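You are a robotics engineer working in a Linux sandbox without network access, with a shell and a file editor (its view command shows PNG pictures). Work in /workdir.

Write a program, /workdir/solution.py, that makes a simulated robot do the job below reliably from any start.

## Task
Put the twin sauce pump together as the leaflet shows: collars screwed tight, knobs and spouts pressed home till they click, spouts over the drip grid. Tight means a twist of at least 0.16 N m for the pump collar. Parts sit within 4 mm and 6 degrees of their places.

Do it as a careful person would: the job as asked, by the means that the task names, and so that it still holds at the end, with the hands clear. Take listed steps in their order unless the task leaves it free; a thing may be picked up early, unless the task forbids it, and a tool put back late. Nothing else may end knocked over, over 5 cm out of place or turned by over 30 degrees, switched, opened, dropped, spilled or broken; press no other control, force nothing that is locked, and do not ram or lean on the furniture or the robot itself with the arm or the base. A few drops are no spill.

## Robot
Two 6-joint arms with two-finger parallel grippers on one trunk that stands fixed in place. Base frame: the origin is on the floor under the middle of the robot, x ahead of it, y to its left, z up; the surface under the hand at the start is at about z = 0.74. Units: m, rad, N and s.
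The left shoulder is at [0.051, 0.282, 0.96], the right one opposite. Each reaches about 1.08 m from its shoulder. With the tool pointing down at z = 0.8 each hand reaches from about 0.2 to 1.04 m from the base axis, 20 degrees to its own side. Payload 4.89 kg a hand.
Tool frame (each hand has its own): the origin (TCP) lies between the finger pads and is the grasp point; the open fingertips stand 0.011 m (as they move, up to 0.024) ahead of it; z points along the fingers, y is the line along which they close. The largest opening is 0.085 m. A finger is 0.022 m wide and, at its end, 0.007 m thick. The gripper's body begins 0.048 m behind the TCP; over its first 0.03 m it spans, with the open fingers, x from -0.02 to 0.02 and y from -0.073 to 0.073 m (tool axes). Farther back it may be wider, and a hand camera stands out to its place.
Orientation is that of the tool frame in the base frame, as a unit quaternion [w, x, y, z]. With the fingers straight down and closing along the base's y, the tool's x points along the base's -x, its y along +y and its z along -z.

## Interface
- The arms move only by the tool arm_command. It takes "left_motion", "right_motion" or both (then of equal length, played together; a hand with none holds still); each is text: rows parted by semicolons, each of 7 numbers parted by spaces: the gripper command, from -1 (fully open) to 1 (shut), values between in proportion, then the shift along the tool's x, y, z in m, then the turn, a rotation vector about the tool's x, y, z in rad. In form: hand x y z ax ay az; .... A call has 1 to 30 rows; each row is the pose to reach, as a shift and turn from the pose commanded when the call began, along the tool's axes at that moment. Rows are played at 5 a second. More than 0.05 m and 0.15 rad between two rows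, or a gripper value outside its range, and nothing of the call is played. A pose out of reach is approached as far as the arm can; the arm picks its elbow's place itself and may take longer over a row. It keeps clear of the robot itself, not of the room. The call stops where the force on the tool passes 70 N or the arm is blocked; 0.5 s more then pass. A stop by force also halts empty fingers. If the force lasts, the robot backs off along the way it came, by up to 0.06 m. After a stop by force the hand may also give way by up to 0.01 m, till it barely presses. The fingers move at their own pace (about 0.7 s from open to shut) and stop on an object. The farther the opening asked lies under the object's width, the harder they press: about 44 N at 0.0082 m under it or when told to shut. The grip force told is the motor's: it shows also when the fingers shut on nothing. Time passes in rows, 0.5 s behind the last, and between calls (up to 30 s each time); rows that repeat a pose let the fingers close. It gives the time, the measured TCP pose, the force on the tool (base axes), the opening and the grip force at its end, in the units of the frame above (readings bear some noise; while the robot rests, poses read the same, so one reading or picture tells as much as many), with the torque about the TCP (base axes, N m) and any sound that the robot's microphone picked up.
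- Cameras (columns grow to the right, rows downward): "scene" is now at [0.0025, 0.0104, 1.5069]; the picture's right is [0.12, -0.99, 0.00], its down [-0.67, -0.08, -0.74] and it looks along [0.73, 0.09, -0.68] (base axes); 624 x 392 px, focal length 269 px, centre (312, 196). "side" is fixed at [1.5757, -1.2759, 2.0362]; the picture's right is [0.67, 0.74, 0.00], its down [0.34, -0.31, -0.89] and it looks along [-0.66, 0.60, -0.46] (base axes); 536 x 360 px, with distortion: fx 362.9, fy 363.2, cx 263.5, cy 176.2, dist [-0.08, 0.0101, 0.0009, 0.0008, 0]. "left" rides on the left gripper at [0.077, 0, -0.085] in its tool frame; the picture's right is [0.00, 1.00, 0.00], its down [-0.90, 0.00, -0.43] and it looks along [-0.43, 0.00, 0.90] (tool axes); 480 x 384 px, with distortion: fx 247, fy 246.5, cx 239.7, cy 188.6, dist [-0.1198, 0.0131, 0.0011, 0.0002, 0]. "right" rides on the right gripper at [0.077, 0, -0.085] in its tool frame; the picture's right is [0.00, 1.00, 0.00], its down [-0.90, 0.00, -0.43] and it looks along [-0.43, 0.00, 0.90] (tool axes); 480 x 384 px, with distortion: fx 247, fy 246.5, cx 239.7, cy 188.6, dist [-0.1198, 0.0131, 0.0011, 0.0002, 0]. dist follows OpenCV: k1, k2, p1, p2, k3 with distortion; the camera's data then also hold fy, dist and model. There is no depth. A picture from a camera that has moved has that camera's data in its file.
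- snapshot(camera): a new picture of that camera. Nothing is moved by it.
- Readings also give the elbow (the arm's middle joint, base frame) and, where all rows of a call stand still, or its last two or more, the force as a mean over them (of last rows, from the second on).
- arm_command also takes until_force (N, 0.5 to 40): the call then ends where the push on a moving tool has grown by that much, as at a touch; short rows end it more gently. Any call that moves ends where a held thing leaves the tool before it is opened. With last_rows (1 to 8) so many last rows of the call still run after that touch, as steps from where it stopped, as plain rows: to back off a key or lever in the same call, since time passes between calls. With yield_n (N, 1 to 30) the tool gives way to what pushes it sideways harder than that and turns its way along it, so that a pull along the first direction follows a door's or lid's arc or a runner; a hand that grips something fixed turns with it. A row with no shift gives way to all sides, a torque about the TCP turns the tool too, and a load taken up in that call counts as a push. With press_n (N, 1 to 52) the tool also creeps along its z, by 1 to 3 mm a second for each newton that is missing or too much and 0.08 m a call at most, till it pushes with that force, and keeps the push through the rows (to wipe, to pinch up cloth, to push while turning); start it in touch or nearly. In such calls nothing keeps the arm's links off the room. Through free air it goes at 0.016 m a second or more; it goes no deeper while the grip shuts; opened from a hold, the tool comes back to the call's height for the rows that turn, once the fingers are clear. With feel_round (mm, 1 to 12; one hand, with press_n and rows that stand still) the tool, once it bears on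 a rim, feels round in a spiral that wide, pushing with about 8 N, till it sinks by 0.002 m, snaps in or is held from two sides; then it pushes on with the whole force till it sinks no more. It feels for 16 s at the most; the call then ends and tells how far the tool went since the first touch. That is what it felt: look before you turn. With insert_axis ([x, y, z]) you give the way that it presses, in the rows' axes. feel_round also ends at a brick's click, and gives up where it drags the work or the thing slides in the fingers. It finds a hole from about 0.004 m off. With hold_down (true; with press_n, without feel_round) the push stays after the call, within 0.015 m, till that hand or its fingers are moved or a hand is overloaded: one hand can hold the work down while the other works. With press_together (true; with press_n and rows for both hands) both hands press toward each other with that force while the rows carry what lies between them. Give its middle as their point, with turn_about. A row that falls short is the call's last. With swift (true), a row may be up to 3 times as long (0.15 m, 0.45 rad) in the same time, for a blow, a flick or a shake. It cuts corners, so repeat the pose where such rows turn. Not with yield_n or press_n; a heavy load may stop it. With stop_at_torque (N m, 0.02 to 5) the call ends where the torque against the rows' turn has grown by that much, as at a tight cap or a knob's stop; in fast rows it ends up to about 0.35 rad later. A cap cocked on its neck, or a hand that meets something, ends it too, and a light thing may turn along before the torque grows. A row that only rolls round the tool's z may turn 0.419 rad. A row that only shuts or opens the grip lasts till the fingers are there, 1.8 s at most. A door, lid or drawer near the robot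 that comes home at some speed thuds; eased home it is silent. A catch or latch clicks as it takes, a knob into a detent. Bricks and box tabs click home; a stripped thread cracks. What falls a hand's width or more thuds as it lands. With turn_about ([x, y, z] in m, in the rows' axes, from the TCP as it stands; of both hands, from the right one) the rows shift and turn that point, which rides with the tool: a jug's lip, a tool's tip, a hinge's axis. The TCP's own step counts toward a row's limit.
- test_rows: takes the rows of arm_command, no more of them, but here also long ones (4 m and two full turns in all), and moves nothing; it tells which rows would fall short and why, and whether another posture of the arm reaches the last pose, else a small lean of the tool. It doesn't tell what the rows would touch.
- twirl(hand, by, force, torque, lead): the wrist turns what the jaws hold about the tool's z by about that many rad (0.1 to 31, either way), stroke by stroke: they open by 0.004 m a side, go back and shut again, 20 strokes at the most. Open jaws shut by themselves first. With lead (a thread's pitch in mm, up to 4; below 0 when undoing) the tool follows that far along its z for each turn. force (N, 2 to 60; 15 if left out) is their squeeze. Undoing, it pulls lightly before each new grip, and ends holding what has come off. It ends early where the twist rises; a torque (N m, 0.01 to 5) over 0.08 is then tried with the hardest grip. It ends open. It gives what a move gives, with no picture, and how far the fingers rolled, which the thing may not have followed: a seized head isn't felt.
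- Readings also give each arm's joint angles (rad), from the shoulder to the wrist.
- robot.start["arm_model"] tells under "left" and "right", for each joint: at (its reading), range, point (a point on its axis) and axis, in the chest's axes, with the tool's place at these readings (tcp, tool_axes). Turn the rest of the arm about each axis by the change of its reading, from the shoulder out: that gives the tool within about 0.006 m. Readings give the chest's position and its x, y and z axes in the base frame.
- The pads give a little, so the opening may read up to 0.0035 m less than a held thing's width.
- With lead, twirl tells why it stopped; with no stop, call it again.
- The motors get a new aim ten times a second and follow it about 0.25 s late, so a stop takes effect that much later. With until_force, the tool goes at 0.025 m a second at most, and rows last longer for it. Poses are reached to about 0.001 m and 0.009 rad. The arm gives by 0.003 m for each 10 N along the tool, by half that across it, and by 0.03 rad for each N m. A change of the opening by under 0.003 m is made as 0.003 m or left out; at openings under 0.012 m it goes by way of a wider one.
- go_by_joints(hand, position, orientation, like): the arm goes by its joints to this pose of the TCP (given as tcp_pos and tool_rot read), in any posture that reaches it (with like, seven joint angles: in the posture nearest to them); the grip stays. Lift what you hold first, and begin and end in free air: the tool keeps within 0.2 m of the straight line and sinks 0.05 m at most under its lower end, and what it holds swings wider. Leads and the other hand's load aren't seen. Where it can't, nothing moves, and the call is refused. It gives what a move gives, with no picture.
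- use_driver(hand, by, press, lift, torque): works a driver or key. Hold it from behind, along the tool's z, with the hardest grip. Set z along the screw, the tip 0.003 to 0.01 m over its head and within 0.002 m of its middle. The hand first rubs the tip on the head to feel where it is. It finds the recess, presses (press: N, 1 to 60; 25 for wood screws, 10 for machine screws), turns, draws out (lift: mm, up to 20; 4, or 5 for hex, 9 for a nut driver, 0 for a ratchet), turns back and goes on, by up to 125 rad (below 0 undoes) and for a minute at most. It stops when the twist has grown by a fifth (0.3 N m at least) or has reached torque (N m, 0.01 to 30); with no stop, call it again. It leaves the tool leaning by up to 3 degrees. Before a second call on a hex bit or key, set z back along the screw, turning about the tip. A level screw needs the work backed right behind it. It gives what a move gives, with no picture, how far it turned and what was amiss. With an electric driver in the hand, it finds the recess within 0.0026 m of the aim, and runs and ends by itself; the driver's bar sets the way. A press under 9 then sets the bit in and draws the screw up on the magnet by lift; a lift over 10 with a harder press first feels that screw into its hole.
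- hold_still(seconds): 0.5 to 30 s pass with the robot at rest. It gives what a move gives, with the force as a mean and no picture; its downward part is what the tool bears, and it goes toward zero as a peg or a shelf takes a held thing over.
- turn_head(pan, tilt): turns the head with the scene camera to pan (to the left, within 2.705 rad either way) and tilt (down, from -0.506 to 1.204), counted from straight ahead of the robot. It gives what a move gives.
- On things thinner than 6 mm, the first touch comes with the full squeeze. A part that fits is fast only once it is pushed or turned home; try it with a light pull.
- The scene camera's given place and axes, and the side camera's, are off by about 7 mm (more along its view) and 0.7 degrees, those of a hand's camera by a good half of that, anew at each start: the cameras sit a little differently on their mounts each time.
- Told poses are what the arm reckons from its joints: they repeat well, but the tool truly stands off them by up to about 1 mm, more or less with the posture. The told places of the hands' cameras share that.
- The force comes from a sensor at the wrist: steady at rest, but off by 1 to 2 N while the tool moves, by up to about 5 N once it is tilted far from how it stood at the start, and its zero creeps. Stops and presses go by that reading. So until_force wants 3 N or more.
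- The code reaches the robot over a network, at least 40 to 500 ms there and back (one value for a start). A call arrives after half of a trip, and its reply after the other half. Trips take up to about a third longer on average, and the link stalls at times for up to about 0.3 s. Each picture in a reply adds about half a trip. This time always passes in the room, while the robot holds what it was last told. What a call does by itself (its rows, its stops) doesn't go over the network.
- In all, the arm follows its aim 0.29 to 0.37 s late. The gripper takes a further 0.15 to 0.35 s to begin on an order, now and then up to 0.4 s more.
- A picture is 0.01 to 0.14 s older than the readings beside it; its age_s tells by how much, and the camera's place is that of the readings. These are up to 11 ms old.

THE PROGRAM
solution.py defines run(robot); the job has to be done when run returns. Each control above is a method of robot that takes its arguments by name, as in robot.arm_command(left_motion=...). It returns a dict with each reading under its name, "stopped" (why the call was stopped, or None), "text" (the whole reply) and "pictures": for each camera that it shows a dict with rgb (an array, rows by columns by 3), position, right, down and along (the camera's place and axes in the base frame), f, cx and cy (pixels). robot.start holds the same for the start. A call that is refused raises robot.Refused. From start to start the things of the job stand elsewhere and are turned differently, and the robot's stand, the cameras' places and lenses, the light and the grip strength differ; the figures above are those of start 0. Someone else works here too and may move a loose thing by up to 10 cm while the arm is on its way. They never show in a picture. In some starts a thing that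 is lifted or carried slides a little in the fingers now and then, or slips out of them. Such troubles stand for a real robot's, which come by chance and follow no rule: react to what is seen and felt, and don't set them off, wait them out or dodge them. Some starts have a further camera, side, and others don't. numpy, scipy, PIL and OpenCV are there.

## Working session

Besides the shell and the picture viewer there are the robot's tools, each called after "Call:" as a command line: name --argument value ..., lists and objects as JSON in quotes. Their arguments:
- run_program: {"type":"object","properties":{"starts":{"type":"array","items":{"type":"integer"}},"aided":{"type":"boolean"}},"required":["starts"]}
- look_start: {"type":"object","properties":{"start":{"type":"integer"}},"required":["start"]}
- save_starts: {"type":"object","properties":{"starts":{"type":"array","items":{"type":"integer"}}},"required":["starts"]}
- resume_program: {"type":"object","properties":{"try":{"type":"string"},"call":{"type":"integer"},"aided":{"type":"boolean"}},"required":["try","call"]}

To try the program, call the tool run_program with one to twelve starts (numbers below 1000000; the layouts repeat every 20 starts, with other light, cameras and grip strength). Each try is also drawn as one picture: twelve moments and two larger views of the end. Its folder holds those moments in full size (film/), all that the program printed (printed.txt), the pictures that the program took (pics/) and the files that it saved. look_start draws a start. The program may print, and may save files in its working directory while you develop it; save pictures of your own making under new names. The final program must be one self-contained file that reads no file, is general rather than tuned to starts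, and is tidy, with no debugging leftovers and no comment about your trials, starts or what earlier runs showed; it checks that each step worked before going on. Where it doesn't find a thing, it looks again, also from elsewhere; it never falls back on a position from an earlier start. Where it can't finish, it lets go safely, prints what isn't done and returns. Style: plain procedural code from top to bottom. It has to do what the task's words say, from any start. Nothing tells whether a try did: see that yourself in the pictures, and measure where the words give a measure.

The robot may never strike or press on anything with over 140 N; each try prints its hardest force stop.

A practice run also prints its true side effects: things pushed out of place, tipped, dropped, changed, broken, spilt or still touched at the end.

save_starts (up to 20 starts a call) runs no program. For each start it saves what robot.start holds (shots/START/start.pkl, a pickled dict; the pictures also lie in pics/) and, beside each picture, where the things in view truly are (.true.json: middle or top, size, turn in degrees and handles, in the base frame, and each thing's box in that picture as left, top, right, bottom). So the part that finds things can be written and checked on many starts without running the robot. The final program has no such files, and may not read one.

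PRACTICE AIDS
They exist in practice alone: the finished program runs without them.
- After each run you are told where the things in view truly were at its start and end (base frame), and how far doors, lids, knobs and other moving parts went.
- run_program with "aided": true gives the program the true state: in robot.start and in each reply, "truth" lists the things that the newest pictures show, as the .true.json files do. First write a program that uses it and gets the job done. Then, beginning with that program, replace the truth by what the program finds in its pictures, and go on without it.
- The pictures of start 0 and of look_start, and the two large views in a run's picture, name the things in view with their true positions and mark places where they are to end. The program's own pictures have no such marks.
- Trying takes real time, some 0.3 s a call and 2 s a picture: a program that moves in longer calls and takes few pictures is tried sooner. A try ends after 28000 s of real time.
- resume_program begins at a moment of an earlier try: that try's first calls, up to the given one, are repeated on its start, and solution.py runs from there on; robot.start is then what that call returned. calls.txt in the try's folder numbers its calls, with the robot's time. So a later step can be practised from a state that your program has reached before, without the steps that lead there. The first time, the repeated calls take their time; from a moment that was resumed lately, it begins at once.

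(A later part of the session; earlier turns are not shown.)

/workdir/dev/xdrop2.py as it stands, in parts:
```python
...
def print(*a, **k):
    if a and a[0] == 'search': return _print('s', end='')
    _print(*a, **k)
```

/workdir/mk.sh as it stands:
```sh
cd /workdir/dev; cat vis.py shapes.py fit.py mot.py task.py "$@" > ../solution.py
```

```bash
    """Take the station by its two spout sockets and slide it to the goal, square to the robot."""
    grips = {hand: socket_grip(hand) for hand in SIDE}
    STATE['opening'].update(left=0.042, right=0.042)
    move_hands({hand: (place + 0.03 * (UP - axes[:, 2]), axes) for hand, (place, axes) in grips.items()})
    move_hands({hand: (place + 0.025 * UP, axes) for hand, (place, axes) in grips.items()})
    if not move_hands(grips, stride=0.005, until_force=6)['stopped']:
        set_jaws(0.006, *SIDE)
        if all(abs(reading(hand, 'opening') - 0.02) < 0.004 for hand in SIDE):
            square = WORLD['station']['right']['axes'].T
            middle = (WORLD['station']['left']['place'] + WORLD['station']['right']['place']) / 2
            aim = goal + [-0.004, 0, 0.0015 + middle[2] - TABLE]
            ends = {hand: (aim + square @ (place - middle), square @ axes) for hand, (place, axes) in grips.items()}
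            move_hands(ends, stride=0.012)
        set_jaws(0.042, *SIDE)
    move_hands({hand: (where(hand)[0] + 0.04 * UP - 0.02 * where(hand)[1][:, 2], None) for hand in SIDE})
    for hand in SIDE:
        park(hand)


def bring_station_near(near):
    """Draw the station to where the hands can work on it from above, and note where it stood."""
    goal = working_place()
    for _ in range(4):
        for hand in SIDE:
            station = WORLD['station'][hand] = find_station(hand, near)
            near = station['place']
            WORLD.setdefault('home', near)
            park(hand)
        if np.linalg.norm(station['place'] - goal) < 0.015 and abs(yaw_of(station['axes'])) < 0.06:
            return
        draw_station(goal)
        near = goal
    raise Stuck('the station could not be drawn into reach')


def fingertips_at(hand, u, v, z):
    """The pose in which the open fingertips stand side by side before the station, their front corners at u."""
    station = WORLD['station'][hand]
    axes = pointing(yaw_of(station['axes']), 0.3)
    return on_station(station, u - 10.5, v, z) - tip_ahead(WIDE) * axes[:, 2], axes


def push_station_back(hand):
    """Push the station back to where it stood, with both fingertips on the front edge of its plate."""
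    for _ in range(3):
        way = (WORLD['home'] - WORLD['station'][hand]['place']) * [1, 1, 0]
        if np.linalg.norm(way) < 0.03:
            return
        place, axes = fingertips_at(hand, -105 - 14, 0, 7)
        travel(hand, place + 0.04 * UP, axes, CLEAR)
        if not move(hand, place, stride=0.005, until_force=5)['stopped']:
            move(hand, place + [0.014, 0, 0], stride=0.004)
            move(hand, place + [0.014, 0, 0] + way, stride=0.008)
        shift(hand, np.array([-0.04, 0, 0.02]))
        WORLD['station'][hand] = find_station(hand, WORLD['home'])
        park(hand)
    raise Stuck('the station is not back in its place')


# ---------------------------------------------------------------- What stands in the way

def other_parts(hand, name):
    """The parts that are yet to be fitted, but for this one."""
    return [part for step, part in WORLD['parts'].items() if step != (hand, name)]


def obstacles(hand, name):
    """Points on everything that stands on the table, but for this part."""
    station = WORLD['station'][hand]
    block = np.mgrid[-25:106:10, -130:131:10, 14:135:20].reshape(3, -1).T
    plate = np.mgrid[-105:-24:10, -130:131:10, 13:14].reshape(3, -1).T
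    things = other_parts(hand, name) + [seated_part(*step) for step in WORLD['fitted']] + WORLD['holders']
    things += [*WORLD['tray'].values(), dict(station, shape=station_edges())]
    solid = station['place'] + np.r_[block, plate] * MM @ station['axes'].T
    return np.concatenate([hull_points(thing) for thing in things] + [solid])


def clearance(place, axes, opening, points):
    """The least gap between the gripper in this pose and the points."""
    x, y, z = ((points - place) @ axes).T
    back = tip_ahead(opening) - z
    half_width = np.minimum(opening / 2 + 0.008 + 0.45 * np.maximum(back, 0), 0.075)
    fingers = np.max([abs(x) - np.where(back < 0.036, 0.011, 0.02), abs(y) - half_width, -back], 0)
    body = np.max([x - 0.11, -x - 0.053, abs(y) - 0.06, 0.08 - back], 0)
    return min(fingers.min(), body.min())


def clear_of(points, place, axes):
    """The place, raised till the open gripper is clear of the points."""
    while clearance(place, axes, WIDE, points) < 0.01:
        place = place + 0.01 * UP
    return place


def ground(hand, points):
    """The height of what lies under each point: the table, a tray, the station's plate or its top."""
    station, height = WORLD['station'][hand], TABLE
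    levels = [(tray, -160, 160, 135, 4) for tray in WORLD['tray'].values()]
    levels += [(station, -105, 105, 130, 13), (station, -25, 105, 130, 134.5)]
    for thing, front, back, half_width, top in levels:
        u, v, _ = np.moveaxis((points - thing['place']) @ thing['axes'] / MM, -1, 0)
        height = np.where((u > front) & (u < back) & (abs(v) < half_width), TABLE + top * MM, height)
    return height


def on_ground(hand, point):
    """The point, brought down to what lies under it."""
    return np.r_[point[:2], ground(hand, point)]


def behind_station(hand, view, points):
    """Which points the station hides in this view."""
    rays = (points + share * (view['place'] - points) for share in np.arange(0.03, 0.6, 0.03))
    return np.any([ray[..., 2] < ground(hand, ray) for ray in rays], 0)


# ---------------------------------------------------------------- Searching for a part that has moved or fallen

def overview(hand):
    """A picture of the hand's tray and the station, always from the same pose."""
    STATE['opening'][hand] = WIDE
    place = gap_between_trays() + [-0.075, 0.17 * SIDE[hand], 0.42]
    travel(hand, place + [0, 0.02 * SIDE[hand], 0], pointing(0, 0.15), CLEAR)
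    move(hand, place, rest=2)
    return look(hand)


def change_at(before, now, points):
    """How surely two overviews differ at each of the points."""
    old, new = (np.log(view['image'] + 15) for view in (before, now))
    new = sample(new - np.median(new - old, axis=(0, 1)), project(now, points))
    low, high = (sample(spread(old, np.ones((3, 3))), project(before, points)) for spread in (cv2.erode, cv2.dilate))
    return np.clip(np.maximum(new - high, low - new).max(-1) / 0.15 - 0.5, 0, 1)


def changed_spots(hand, name, before, now, highest):
    """The spots, up to this height, where something shows now that was not there before; the likeliest first."""
    x, y = np.meshgrid(np.arange(-0.22, 0.3, 0.002), np.arange(-0.24, 0.52, 0.002), indexing='ij')
    points = gap_between_trays() + np.dstack([x, SIDE[hand] * y, 0 * x])
    points[..., 2] = ground(hand, points) + 0.01
    part = fallen_part(hand, name)
    blue, colour = (sample(colour_map(now, paint), project(now, points)) for paint in ('blue', part['paint'][0][0]))
    visible = in_sight(now, points) & ~behind_station(hand, now, points) & (points[..., 2] < highest)
    weight = change_at(before, now, points) * (1 - blue) * (0.3 + colour) * visible
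    size, found = bounds(part)[1].max(), []
    for _ in range(3):
        spot = points.reshape(-1, 3)[cv2.GaussianBlur(weight, (0, 0), size / 0.006).argmax()]
        near = np.linalg.norm((points - spot)[..., :2], axis=2) < 0.7 * size + 0.005
        if weight[near].sum() < 6:
            break
        found.append(on_ground(hand, np.average(points[near], 0, weight[near])))
        weight[near] = 0
    return found


def novelty(hand, part, now):
    """How surely the part is something new in the overview, and not a likeness of what stood there before."""
    points = hull_points(part)
    points = points[in_sight(now, points) & ~behind_station(hand, now, points + 0.01 * UP)]
    if len(points) < 6:
        return 0.7
    first, latest = WORLD['overviews'][hand]
    earlier = [latest] if ground(hand, middle_of(part)) > TRAY_FLOOR + 0.005 else [latest, first]
    return min(max(change_at(before, now, points).mean() for before in earlier) / 0.4, 1)


def look_round(hand, name, spot):
    """Pictures of a spot from several sides, with the things blanked out that could be taken for the part."""
    known = other_parts(hand, name) + [seated_part(*step) for step in WORLD['fitted'] if step[1] == name]
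    if name == 'ball':
        known += [dict(shape=socket_edges(), place=seat(own, 'spout', 0), axes=np.eye(3)) for own in SIDE]
    points, views = obstacles(hand, name), []
    for x, y in ((-0.04, 0), (0.05, 0.11), (0.1, 0), (0.05, -0.11)):
        place = spot + [x, y, 0.145]
        place[1] += SIDE[hand] * max(trespass(hand, place), 0)
        place = clear_of(points, within_reach(hand, place, pointing()), pointing())
        travel(hand, within_reach(hand, place, pointing()), pointing(), CLEAR)
        views.append(look(hand))
    free = [view for view in views if not behind_station(hand, view, spot + 0.01 * UP)]
    return [hide(view, known) for view in free or views]


def attitudes(name):
    """The ways in which the part may have come to lie."""
    yaws, pitches, rolls = ATTITUDES[name]
    return [Rot.from_euler('ZYX', (yaw, pitch, roll), degrees=True).as_matrix()
            for yaw in yaws for pitch in pitches for roll in rolls if name not in ROUND or yaw == 0 or pitch % 180]


def tidy_pose(hand, part):
    """Of the poses in which the part looks the same, the handiest; a slight tilt counts as none."""
    name, axes = part['name'], part['axes']
    if name in ROUND:
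        axis = -axes[:, 2] if name in ('spring', 'ring') and axes[:, 2] @ [-0.3, 0, 1] < 0 else axes[:, 2]
        axes = np.eye(3) if name == 'ball' or axis[2] > 0.985 else Rot.align_vectors([axis], [UP])[0].as_matrix()
    elif stands(part):
        axes = axes * [-1, -1, 1] if name != 'spout' and axes[0, 0] < 0 else axes
        axes = turn(yaw_of(axes) * UP) if axes[2, 2] > (0.9995 if name in ON_LEDGE else 0.995) else axes
    tidy = dict(new_part(hand, name, part['place'] + (part['axes'] - axes) @ bounds(part)[0], axes), fallen=True)
    if not stands(tidy):
        points = hull_points(part)
        sunk = max(ground(hand, points).min() - points[:, 2].min(), 0)
        tidy.update(shape=part['shape'], place=tidy['place'] + sunk * UP)
    return tidy


def text_up(views, sign):
    """The sign, turned the way in which its lettering shows in the upper half."""
    flipped = dict(sign, axes=sign['axes'] * [1, -1, -1], place=2 * middle_of(sign) - sign['place'])
    return max(sign, flipped, key=lambda way: paint_agreement(views, dict(way, paint=[('busy', LETTERING)])))


def search_part(hand, name, handled):
    """Look for a part that is not where it was. Once handled, it may lie anywhere and in any way."""
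    STATE['opening'][hand] = WIDE
    last = middle_of(WORLD['parts'][hand, name])
    if not handled:
        upright = new_part(hand, name, np.r_[last[:2], TRAY_FLOOR], WORLD['tray'][hand]['axes'])
        moved = locate(look_round(hand, name, on_ground(hand, last)), upright, 0.15, swing_of(name, 0.3))
        if moved['score'] > (0.2 if np.linalg.norm(middle_of(moved) - last) < 0.015 else 0.33):
            return moved
    now, (first, latest) = overview(hand), WORLD['overviews'][hand]
    places = changed_spots(hand, name, latest, now, CLEAR)
    places.insert(1, on_ground(hand, last))
    places += [seat(hand, name, SEATS[name][2])] + changed_spots(hand, name, first, now, TRAY_FLOOR + 0.015)
    tried, best = [], {'score': 0.12}
    while places:
        spot = places.pop(0)
        if any(np.linalg.norm(spot - other) < 0.012 for other in tried):
            continue
        tried.append(spot)
        views = look_round(hand, name, spot)
        found = locate_freely(views, fallen_part(hand, name), attitudes(name), spot)
        if np.linalg.norm(middle_of(found) - last) > 0.015:
            found['score'] *= novelty(hand, found, now)
        if found['score'] > best['score']:
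            best = text_up(views, found) if name == 'sign' else found
            sure = best['score'] > 0.26 and not WORLD['blocked']
            places = [np.r_[middle_of(best)[:2], spot[2]]] + ([] if sure else places)
    return tidy_pose(hand, best) if best['score'] > 0.17 else None


# ---------------------------------------------------------------- Taking a part

def upright_grips(hand, part):
    """Ways to take a standing part as it goes into its seat: fingertip point, spin, lean, width and cost."""
    name = part['name']
    (x, y, z), width = GRIPS[name]
    for spin in np.arange(-7, 8) * 0.225 if name in ROUND else [0]:
        ways = []
        for lean in np.arange(0.2 if name in ON_LEDGE else 0, 0.71, 0.05):
            tips = part['place'] + part['axes'] @ [x, y, max(z, 2 + 11 * np.sin(lean))] * MM
            if stretch(hand, tips + 0.07 * UP, part['axes'] @ pointing(spin, lean)) < ARM:
                ways.append((tips, spin, lean, width * MM, 0.005 * lean + 0.004 * bool(ways)))
        yield from ways[::4]


def lying_grips(hand, part):
    """Ways to take a lying part from above, best so that it stands once the hand is turned level."""
    height, across = WAISTS.get(part['name'], (0, []))
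    waist, floor = part['place'] + height * MM * part['axes'][:, 2], hull_points(part)[:, 2].min()
    first = np.arctan2(part['axes'][2, 1], part['axes'][2, 0]) if part['name'] in ROUND else 0
    for spin, width in across:
        for lean in np.arange(-20, 37) / 10:
            axes = part['axes'] @ pointing(first + spin, lean)
            corner = 0.011 * abs(axes[2, 0]) + (width / 2 + 12) * MM * abs(axes[2, 1])
            depth = min(waist[2] - corner - floor + 0.001, 0.012)
            handy = axes[2, 2] < -0.87 and abs(yaw_of(axes)) < 2.6
            if handy and depth > 0 and stretch(hand, waist + 0.05 * UP, axes) < ARM:
                cost = 0.004 * np.arccos(-axes[2, 2]) - 0.3 * depth
                cost += 0.01 * (not 0 <= lean <= LEVEL) + 0.005 * (lean < 0)
                yield waist + depth * axes[:, 2], first + spin, lean, width * MM, cost


def plan_grip(hand, part):
    """The grip that takes the part with the most room to spare; one that has already failed counts less."""
    points, plans = obstacles(hand, part['name']), []
    for tips, spin, lean, width, cost in upright_grips(hand, part) if stands(part) else lying_grips(hand, part):
        axes = part['axes'] @ pointing(spin, lean)
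        place = tips - tip_ahead(width) * axes[:, 2]
        cost += 0.001 * abs(yaw_of(axes) - yaw_of(aimed(hand)))
        cost += 0.01 * sum(np.trace(axes.T @ grip['axes']) > 2.9 and np.linalg.norm(tips - grip['tips']) < 0.01
                           for grip in WORLD['blocked'])
        for room in (0.018, 0.01):
            merit = min(clearance(place, axes, width + room, points), 0.004) + 0.2 * room - cost
            plans.append(dict(place=place, axes=axes, tips=tips, spin=spin, lean=lean, width=width,
                              opening=width + room, merit=merit))
    if not plans or trespass(hand, part['place']) > 0:
        raise Stuck(f"the {hand} {part['name']} lies where the hand cannot take it")
    return max(plans, key=lambda plan: plan['merit'])


def spot_part(hand, name):
    """Fit the part in a new picture; tells whether it is still where it was."""
    last = WORLD['parts'][hand, name]
    part = locate([look(hand)], last, 0.008, swing_of(name, 0.04))
    if name == 'spout' and stands(last):
        # From above, a spout shows too thin to better its pose.
        aside = (part['place'] - last['place']) @ last['axes'][:, 1]
        return 'fallen' in last or (part['score'] > 0.18 and abs(aside) < 0.005)
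    if part['score'] < 0.18 or np.linalg.norm(part['place'] - last['place']) > 0.006:
        return 'fallen' in last
    WORLD['parts'][hand, name] = part
    return True


def holds(hand, grip):
    """Whether the fingers stand as far apart as the part is wide."""
    return abs(reading(hand, 'opening') - grip['width']) < min(0.004, 0.6 * grip['width'])


def approach(hand, name):
    """Bring the fingers over the part, looking at it on the way down; tells whether it is still there."""
    grip = plan_grip(hand, WORLD['parts'][hand, name])
    above = np.r_[grip['place'][:2], max(grip['place'][2] + 0.035, TRAY_FLOOR + 0.13)]
    STATE['opening'][hand] = WIDE
    travel(hand, clear_of(obstacles(hand, name), above, grip['axes']), grip['axes'], CLEAR)
    if not spot_part(hand, name):
        return False
    grip = plan_grip(hand, WORLD['parts'][hand, name])
    STATE['opening'][hand] = grip['opening']
    move(hand, np.r_[grip['place'][:2], where(hand)[0][2]], grip['axes'], rest=3)
    gap = where(hand)[0][2] - hull_points(WORLD['parts'][hand, name])[:, 2].max()
    return gap < 0.07 or (not feel_down(hand, gap - 0.05, 0.005) and spot_part(hand, name))


def take(hand, name):
    """Pick the part up. Returns it with its pose in the tool's frame and whether it is ready to go in, or None."""
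    if not approach(hand, name):
        return None
    part = WORLD['parts'][hand, name]
    grip = plan_grip(hand, part)
    move(hand, np.r_[grip['place'][:2], where(hand)[0][2]], grip['axes'])
    move(hand, grip['place'], stride=0.005, until_force=5)
    if where(hand)[0][2] < grip['place'][2] + (0.003 if stands(part) else 0.35 * grip['width']):
        set_jaws(max(grip['width'] - 0.014, 0), hand)
    if not holds(hand, grip):
        set_jaws(grip['opening'], hand)
        WORLD['blocked'].append(grip)
        return None
    here, axes = where(hand)
    local = (part['place'] - here) @ axes
    local[1] = (part['place'] - grip['tips']) @ axes[:, 1]
    move(hand, here + 0.055 * (part['axes'][:, 2] if stands(part) else UP), stride=0.012)
    ready = bool(stands(part) and (name != 'collar' or grip['lean'] == 0))
    return dict(part, place=local, axes=axes.T @ part['axes'], grip=grip, ready=ready)


# ---------------------------------------------------------------- Setting a part in

def in_hand(hand, held):
    """The held part in the base frame."""
    here, axes = where(hand)
    return dict(held, place=here + axes @ held['place'], axes=axes @ held['axes'])


def hold_as(hand, held, part):
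    """Note that the held part truly hangs in this pose."""
    here, axes = where(hand)
    held.update(place=(part['place'] - here) @ axes, axes=axes.T @ part['axes'])


def foot_height(hand, held):
    """How high the held part's foot is over the table, in mm."""
    return (in_hand(hand, held)['place'][2] - TABLE) / MM


def tool_over_seat(hand, held, height):
    """The tool's pose that holds the part upright over its seat, with its foot at this height (mm)."""
    axes = WORLD['station'][hand]['axes'] @ turn(-held['grip']['spin'] * UP) @ held['axes'].T
    return seat(hand, held['name'], height) - axes @ held['place'], axes


def check_grip(hand, view, held):
    """See whether the part has slid down in the fingers, and take that into account."""
    part = in_hand(hand, held)
    guess = dict(part, place=part['place'] - 0.005 * UP, free=freedom((0.0005, 0.0005, 0.002)))
    seen = best_fit([view], spots([view], guess, [(freedom((0, 0, 0.001))[0], 7)], 3))
    slide = part['place'][2] - seen['place'][2]
    if seen['score'] > 0.28 and slide > 0.003:
        hold_as(hand, held, dict(part, place=part['place'] - slide * UP))


def check_spout(hand, held):
    """The spout is edge-on to the hand that holds it, so the other hand looks how it hangs over its socket."""
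    other, side = OTHER[hand], SIDE[hand]
    travel(other, on_station(WORLD['station'][other], -50, -60 * side, 300), pointing(1.2 * side, 0.35), 1.0)
    view = look(other)
    park(other)
    socket = dict(shape=socket_edges(), paint=[], place=on_station(refit_station(other, view), SOCKET, 65 * side, 0),
                  axes=np.eye(3), free=freedom((0.002, 0, 0.001)))
    offset = best_fit([view], [socket])['place'] - seat(hand, 'spout', 0)
    part, lever = in_hand(hand, held), -0.065 * UP
    guess = dict(shape=SPOUT_RISER + (SPOUT_ARCH if held['ready'] else []), paint=[], axes=part['axes'],
                 place=part['place'] + offset - 0.007 * UP, free=freedom((0.003, 0, 0.003), (0, 0.05, 0), lever))
    ways = list(zip(freedom((0.001, 0, 0.0015), (0, 0.025, 0), lever), (8, 9, 12)))
    seen = best_fit([view], spots([view], guess, ways, 6))
    if seen['score'] > 0.2:
        hold_as(hand, held, dict(seen, place=seen['place'] - offset))


def carry(hand, held):
    """Carry the held part up and level with its seat, then in from the side; from near the station, high over it."""
    place, axes = tool_over_seat(hand, held, SEATS[held['name']][1] + 25)
    across = WORLD['station'][hand]['axes'][:, 1]
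    aside = across @ (where(hand)[0] - place)
    if held['name'] not in ON_LEDGE and aside * SIDE[hand] < 0.12:
        travel(hand, place, axes, tool_over_seat(hand, held, 240)[0][2])
    elif travel(hand, place + aside * across, axes, place[2]):
        move(hand, place)


def lower_in(hand, held, spiral):
    """Lower the held part into its seat, feeling round for the way in if it meets a rim; tells whether it is in."""
    name = held['name']
    _, entry, rest, _ = SEATS[name]
    lowest, deep_enough = rest - (0 if name in DROPPED_IN else 4), rest + (4 if name == 'knob' else 8.5)
    move(hand, *tool_over_seat(hand, held, entry + 25))
    if not move(hand, *tool_over_seat(hand, held, entry + 10), stride=0.005, until_force=5)['stopped']:
        settle(hand, seat(hand, name, entry + 10), held['place'])
        feel_down(hand, (entry + 10 - lowest) * MM)
    if foot_height(hand, held) > deep_enough and holds(hand, held['grip']):
        press(hand, 8, feel_round=spiral)
        if foot_height(hand, held) > deep_enough:
            feel_down(hand, (foot_height(hand, held) - lowest) * MM)
    if foot_height(hand, held) < deep_enough and holds(hand, held['grip']):
        return True
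    shift(hand, (entry + 25 - foot_height(hand, held)) * MM * UP)
    return False


def let_go(hand, away=0.04 * UP):
    """Open the fingers a little and draw them away."""
    set_jaws(min(float(reading(hand, 'opening')) + 0.009, WIDE), hand)
    move(hand, where(hand)[0] + away, stride=0.015)


def put_back(hand, held):
    """Put the part down where it was taken from, if the hand still holds it."""
    if holds(hand, held['grip']):
        travel(hand, held['grip']['place'] + 0.05 * UP, held['grip']['axes'], CLEAR + 0.06)
        feel_down(hand, 0.05)
        let_go(hand)


def set_in(hand, held):
    """Carry the held part over its seat and lower it in; tells whether it is there. If not, it is put back."""
    name = held['name']
    if holds(hand, held['grip']):
        carry(hand, held)
    for spiral in (4, 7, 10):
        if not holds(hand, held['grip']):
            return False
        view = look(hand)
        if name not in ON_LEDGE:
            station = refit_station(hand, hide(view, [in_hand(hand, held)]))
            if station['score'] < 0.18:
                put_back(hand, held)
                bring_station_near(WORLD['station'][hand]['place'])
                return False
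            WORLD['station'][hand] = station
        if name == 'spout':
            check_spout(hand, held)
        elif name not in ('ball', 'spring'):
            check_grip(hand, view, held)
        if lower_in(hand, held, spiral):
            return True
    put_back(hand, held)
    return False


def set_down(hand, held):
    """Stand the held part on the station's top, a spout in its socket, so that it can be taken anew."""
    station, lean = WORLD['station'][hand], held['grip']['lean']
    yaw, turning_place = yaw_of(station['axes']), on_station(station, -40, 0, 285)
    axes = pointing(yaw, min(lean, LEVEL)) if lean >= 0 else pointing(1.3 * SIDE[hand])
    travel(hand, turning_place, pointing(yaw), turning_place[2])
    move(hand, turning_place, axes)
    if held['name'] == 'spout' and 0 < lean <= LEVEL:
        move(hand, *tool_over_seat(hand, held, SEATS['spout'][1] + 25))
        check_spout(hand, held)
        down = any(holds(hand, held['grip']) and lower_in(hand, held, spiral) for spiral in (5, 8, 12))
    else:
        corners = hull_points(in_hand(hand, held))
        foot = np.r_[(corners.min(0) + corners.max(0))[:2] / 2, corners[:, 2].min()]
        move(hand, where(hand)[0] + on_station(station, 8, 0, 160) - foot, stride=0.02)
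        down = holds(hand, held['grip']) and feel_down(hand, 0.04)
    if down:
        WORLD['parts'][hand, held['name']] = in_hand(hand, held)
        let_go(hand, -0.045 * axes[:, 2])
    move(hand, np.r_[where(hand)[0][:2], turning_place[2]])
    move(hand, turning_place, pointing(yaw))
    put_back(hand, held)


# ---------------------------------------------------------------- Making a part fast and checking it

def clicked():
    """Whether a click has been heard since the part was taken."""
    return 'snap' in STATE['heard']


def press_home(hand, forces):
    """Press harder and harder till the part clicks; tells whether it has."""
    for force in forces:
        if not clicked():
            press(hand, force)
    press(hand, 2)
    return clicked()


def press_knob(hand):
    """Press the knob home with the tips of the shut fingers."""
    STATE['opening'][hand] = 0.012
    top = seat(hand, 'knob', SEATS['knob'][2] + 24)
    move(hand, top + (0.012 + tip_ahead(0.012)) * UP, pointing(), rest=4)
    home = feel_down(hand, 0.017) and press_home(hand, (25, 35, 44, 52))
    shift(hand, 0.025 * UP)
    return home


def press_spout(hand, held):
    """Press the spout home, with a new grip if it has slid in the fingers."""
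    axes = WORLD['station'][hand]['axes']
    place = seat(hand, 'spout', SEATS['spout'][2]) + axes @ GRIPS['spout'][0] * MM + tip_ahead(0.012) * UP
    if np.linalg.norm(place - where(hand)[0]) > 0.006 and not clicked():
        set_jaws(0.024, hand)
        move(hand, place, pointing(yaw_of(axes)), stride=0.005, until_force=5)
        set_jaws(0, hand)
    return holds(hand, held['grip']) and press_home(hand, (14, 20, 27, 35, 42))


def nudge_pan(hand):
    """The pan rests on the rim of its frame: push it from the front and from both ends, so that it drops in."""
    STATE['opening'][hand] = WIDE
    for start, end in (((LEDGE - 37, 0), (LEDGE - 26.5, 0)), ((LEDGE + 10, -63), (LEDGE + 10, -55.4)),
                       ((LEDGE + 10, 63), (LEDGE + 10, 55.4))):
        move(hand, *fingertips_at(hand, *start, 55), rest=2)
        if not move(hand, *fingertips_at(hand, *start, 28), stride=0.005, until_force=5)['stopped']:
            move(hand, *fingertips_at(hand, *end, 28), stride=0.001, until_force=4)
            move(hand, *fingertips_at(hand, *start, 28), stride=0.005)
        move(hand, *fingertips_at(hand, *start, 55))


def screw_collar(hand):
    """Turn the collar down its two turns of thread till the twist tells that it is tight."""
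    rolled = 0
    for _ in range(3):
        reply = call('twirl', hand=hand, by=16, force=20, torque=0.25, lead=3)
        STATE['aim'].pop(hand, None)
        STATE['opening'][hand] = float(reading(hand, 'opening'))
        rolled += reply['fingers rolled']
        if 'rose to the torque' in (reply['stopped'] or '') and rolled > 8:
            return
    raise Stuck(f'the {hand} collar does not get tight')


def seen_in_bore(hand, name):
    """Look down the cylinder: the ball shows as a disc on its floor, and the spring hides the floor's edge."""
    axes = pointing(yaw_of(WORLD['station'][hand]['axes']) + SIDE[hand])
    travel(hand, seat(hand, name, 185) - 0.077 * axes[:, 0], axes, TABLE + 0.185)
    view = look(hand)
    bottom = dict(paint=[], place=seat(hand, name, 68), axes=np.eye(3), free=freedom((0.002, 0.002, 0)))
    floor = locate([view], dict(bottom, shape=circle(0, 15.3)), 0.005)['score']
    if name == 'spring':
        return floor < 0.82 * WORLD['floors'][hand]
    WORLD['floors'][hand] = floor
    if name == 'ball':
        return locate([view], dict(bottom, shape=circle(9, 9.4)), 0.008)['score'] > 0.33
    return floor > 0.42


def seated(hand, name):
    """Look whether the part sits in its place."""
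    STATE['opening'][hand] = WIDE
    if name in DROPPED_IN:
        return seen_in_bore(hand, name)
    station, part = WORLD['station'][hand], seated_part(hand, name)
    if name in ON_LEDGE:
        travel(hand, on_station(station, -115, 0, 125), pointing(yaw_of(station['axes']), 0.3), 0)
    else:
        axes = pointing(-1.0 * SIDE[hand])
        travel(hand, seat(hand, name, 245) + 0.02 * axes[:, 0], axes, TABLE + 0.245)
    if name == 'plunger':
        part.update(shape=wall(45, 93, 5.9) + circle(95, 4.9), paint=[])
    part['free'] = freedom((0.002, 0.002, 0.001), (0.02, 0.02, swing_of(name, 0.03)))
    return locate([look(hand)], part, 0.003)['score'] > 0.25


def in_place(hand, part):
    """Whether a part that a search has found stands in its seat."""
    home = seated_part(hand, part['name'])
    return np.linalg.norm(part['place'] - home['place']) < 0.004 and part['axes'][2, 2] > 0.997


def finish(hand, held):
    """Make the part fast where the leaflet says so and let go; tells whether it is home."""
    name = held['name']
    if name == 'collar':
        screw_collar(hand)
    fast = name != 'spout' or press_spout(hand, held)
    let_go(hand)
    if name == 'pan':
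        nudge_pan(hand)
    if name == 'knob':
        return press_knob(hand)
    return fast if name in MADE_FAST else seated(hand, name)


def fell_in(hand, name):
    """Whether a part that has left the fingers over its seat has gone in by itself."""
    if name in MADE_FAST + ON_LEDGE or np.linalg.norm((where(hand)[0] - seat(hand, name, 0))[:2]) > 0.07:
        return False
    travel(hand, seat(hand, name, 255), pointing(), CLEAR)
    return seated(hand, name)


# ---------------------------------------------------------------- The whole job

def fit_part(hand, name):
    """Fetch one part and fit it; one that has been moved, has fallen or sits askew is searched for and taken again."""
    view = overview(hand)
    WORLD['overviews'][hand] = WORLD['overviews'].get(hand, [view])[0], view
    handled, WORLD['blocked'] = False, []
    for _ in range(8):
        held = take(hand, name)
        STATE['heard'], handled = '', handled or held is not None
        delivered = held is not None and held['ready'] and set_in(hand, held)
        if delivered and finish(hand, held):
            return
        if held is None:
            shift(hand, 0.04 * UP)
        elif not held['ready']:
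            set_down(hand, held)
        elif not delivered and fell_in(hand, name):
            return
        part = search_part(hand, name, handled)
        # A part that was let go in its seat and shows nowhere else has sunk in out of sight.
        if delivered and name not in MADE_FAST and (part is None or in_place(hand, part)):
            return
        if part is None:
            raise Stuck(f'the {hand} {name} is not to be found')
        WORLD['parts'][hand, name] = part
    raise Stuck(f'the {hand} {name} could not be brought to its place')


def assemble():
    """Find everything, draw the station near and fit the parts in the leaflet's order."""
    find_trays()
    for hand in SIDE:
        survey(hand)
    bring_station_near(gap_between_trays() + [0.13, 0, 0])
    for hand, name in STEPS:
        fit_part(hand, name)
        del WORLD['parts'][hand, name]
        WORLD['fitted'].append((hand, name))
        park(hand)


def clear_away():
    """Set down what a hand may still hold, bring the hands clear and leave the station where it stood."""
    for hand in WORLD['tray']:
        if reading(hand, 'finger_force') > 10 and reading(hand, 'opening') > 0.001:
            feel_down(hand, 0.3, 0.01)
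            let_go(hand)
        park(hand)
    if len(WORLD['station']) == 2:
        push_station_back('right')


def run(robot):
    """Do the job, clear away even if it cannot be finished, and tell what is left to do."""
    STATE.update(robot=robot, reply=robot.start)
    for stage in (assemble, clear_away):
        try:
            stage()
        except (Stuck, robot.Refused) as trouble:
            print(f'Stopped: {trouble}.')
    left_to_do = [f'{hand} {name}' for hand, name in STEPS if (hand, name) not in WORLD['fitted']]
    print('Not fitted: ' + ', '.join(left_to_do) if left_to_do else 'All parts are fitted.')
E
sed -i "s/wrap('push_station_back', None, lambda: /wrap('push_station_back', None, lambda hand: /" xdev.py
sed -i "s/SOCKET_EDGES/socket_edges()/" g22.py
cd ..; sh mk.sh; awk 'length>120 {print FILENAME": "FNR": "length}' solution.py; wc solution.py; python3 dev/chk.py solution.py bak/sol_w8_before_tidy.py
```

```text
 1606 10161 77390 solution.py
unused top: ['run']
dups: ['WAISTS']
no doc: []
changed: ['in_sight', 'outline', 'pipe', 'wall', 'freedom', 'refine', 'colour_map', 'rate', 'spots', 'best_fit', 'locate', 'locate_freely', 'stretch', 'move_hands', 'move', 'shift', 'settle', 'set_jaws', 'press', 'new_part', 'fallen_part', 'calibrate', 'survey', 'seat', 'station_edges', 'working_place', 'draw_station', 'push_station_back', 'obstacles', 'ground', 'look_round', 'attitudes', 'tidy_pose', 'text_up', 'search_part', 'upright_grips', 'lying_grips', 'spot_part', 'take', 'check_grip', 'check_spout', 'lower_in', 'let_go', 'set_in', 'press_home', 'press_knob', 'press_spout', 'seen_in_bore', 'seated', 'clear_away']
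new: ['circle_outline', 'ball_outline', 'line_outline', 'tube_outline', 'sauce_edges', 'socket_edges', 'finger_edges', 'edge_slopes', 'robust_step', 'ramp', 'paint_agreement', 'level_grid', 'swing_of', 'mount_from_marks', 'refit_station', 'socket_grip', 'approach', 'clicked']
gone: ['on_table', 'lean_to_reach', 'see_station']
```

```bash
cd /workdir/dev; cat > g39.py <<'E'
import pickle,copy,numpy as np,cv2,time
def load(p):
    g={}; exec(open(p).read(),g); return g
A,B=load('../bak/sol_w8_before_tidy.py'),load('../solution.py')
d='/workdir/runs/028_start100'
def view(g,n,d=d):
    D=pickle.load(open(f'{d}/v{n:03d}.pkl','rb')); D['pic']['rgb']=cv2.imdecode(D['pic']['rgb'],1)
    return g['make_view'](D['pic'],D['cam'],D['r']),D
# shapes
eye=np.array([-0.1,0.05,0.2])
def same(a,b,tag):
    for e in (eye,-eye,eye*[1,-1,1]):
        p,q=A['outline'](a,e),B['outline'](b,e)
        assert p[0].shape==q[0].shape and np.allclose(p[0],q[0]) and np.allclose(p[1],q[1]),tag
for k in A['SHAPES']: same(A['SHAPES'][k],B['SHAPES'][k],k); same(A['PAINTS'][k][1],B['PAINTS'][k][1],k)
for k in A['FALLEN_EDGES']: same(A['FALLEN_EDGES'][k],B['FALLEN_EDGES'][k],k)
for k in ('BODY','FRAME','SPOUT_RISER','SPOUT_ARCH','LETTERING','TRAY'): same(A[k],B[k],k)
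same(A['SOCKET_EDGES'],B['socket_edges'](),'s'); same(A['FINGERS'],B['finger_edges'](1)+B['finger_edges'](-1),'f')
for a,b in zip(A['LABELS'],B['LABELS']): same(a[1],b[1],'l'); assert a[0]==b[0]
for k in A['SHAPES']: assert np.allclose(A['attitudes'](k),B['attitudes'](k)); assert A['GRIPS'][k]==B['GRIPS'][k] and A['SEATS'][k]==B['SEATS'][k]
assert str(A['WAISTS'])==str(B['WAISTS']) and A['STEPS']==B['STEPS']
start=pickle.load(open('/workdir/shots/0/start.pkl','rb'))
class R: pass
R.start=start
for g in (A,B):
    t=time.time()
    vs=[view(g,n)[0] for n in range(2,7)]; D=view(g,2)[1]
    g['WORLD']['tray']={h:dict(t,shape=g['TRAY']) for h,t in D['world']['tray'].items()}
    print(g['calibrate']('left',vs),np.round(g['MOUNT']['left']*1e3,3))
    for name in ('pan','sign','spout','ball','collar'):
        p=g['locate'](vs,g['new_part']('left',name,g['WORLD']['tray']['left']['place']),0.15,0.12*(name not in g['ROUND']))
        g['WORLD']['parts']['left',name]=p
        print(name,np.round(p['place']*1e3,3),round(p['score'],4),end=' | ')
    v,D=view(g,30); g['STATE'].update(robot=R,reply=D['r'])
    g['WORLD']['station']={h:dict(t,shape=g['BODY']) for h,t in D['world']['station'].items()}
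    print()
    for name in ('pan','sign','spout','ball','collar'):
        q=g['plan_grip']('left',g['WORLD']['parts']['left',name]); print(np.round(q['place']*1e3,2),round(q['merit'],5),end=' ')
    print(g['working_place']())
    dd='/workdir/runs/031_start13'; vs=[view(g,n,dd)[0] for n in range(75,79)]; g['MOUNT'].update(view(g,75,dd)[1]['mount'])
    f=g['locate_freely'](vs,g['fallen_part']('left','plunger'),g['attitudes']('plunger'),np.array([.881,.314,.744])); print(f['place'],f['score'])
    f=g['tidy_pose']('left',f); q=g['plan_grip']('left',f); print(q['place'],q['lean'],q['merit'],time.time()-t)
E
python3 g39.py
```

```text
True [-4.912  0.779 -4.848  0.361 -4.333  5.616]
pan [685.615 355.204 744.088] 0.3217 | sign [749.804 269.654 743.892] 0.5125 | spout [918.916 271.325 743.952] 0.319 | ball [751.558 355.008 744.04 ] 0.3465 | collar [829.896 354.413 743.842] 0.4669 | 
[680.9  453.71 776.96] 0.0066 [749.8  269.65 787.98] 0.00759 [912.92 271.15 825.45] 0.00756 [751.56 355.01 773.9 ] 0.00759 [829.9  354.41 767.76] 0.00759 [0.7345 0.0525 0.74  ]
[0.90239189 0.33132635 0.75774338] 0.3456749277310171
[0.87461683 0.31691969 0.7732187 ] 1.8 -0.0053256119490732706 20.072949409484863
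True [-4.912  0.779 -4.848  0.361 -4.333  5.616]
pan [685.615 355.204 744.088] 0.3217 | sign [749.804 269.654 743.892] 0.5125 | spout [918.916 271.325 743.952] 0.319 | ball [751.558 355.008 744.04 ] 0.3465 | collar [829.896 354.413 743.842] 0.4669 | 
[680.9  453.71 776.96] 0.0066 [749.8  269.65 787.98] 0.00759 [912.92 271.15 825.45] 0.00756 [751.56 355.01 773.9 ] 0.00759 [829.9  354.41 767.76] 0.00759 [0.7345 0.0525 0.74  ]
[0.90239189 0.33132635 0.75774338] 0.3456749277310171
[0.87461683 0.31691969 0.7732187 ] 1.8 -0.0053256119490732706 20.83318829536438
```

```bash
cd /workdir; cp solution.py bak/sol_w8_tidy.py; sh mk.sh xdev.py; python3 -c "import ast;ast.parse(open('solution.py').read())"; df -h /workdir | tail -1
```

```text
/dev/vda        252G  7.9G   74G  10% /
```

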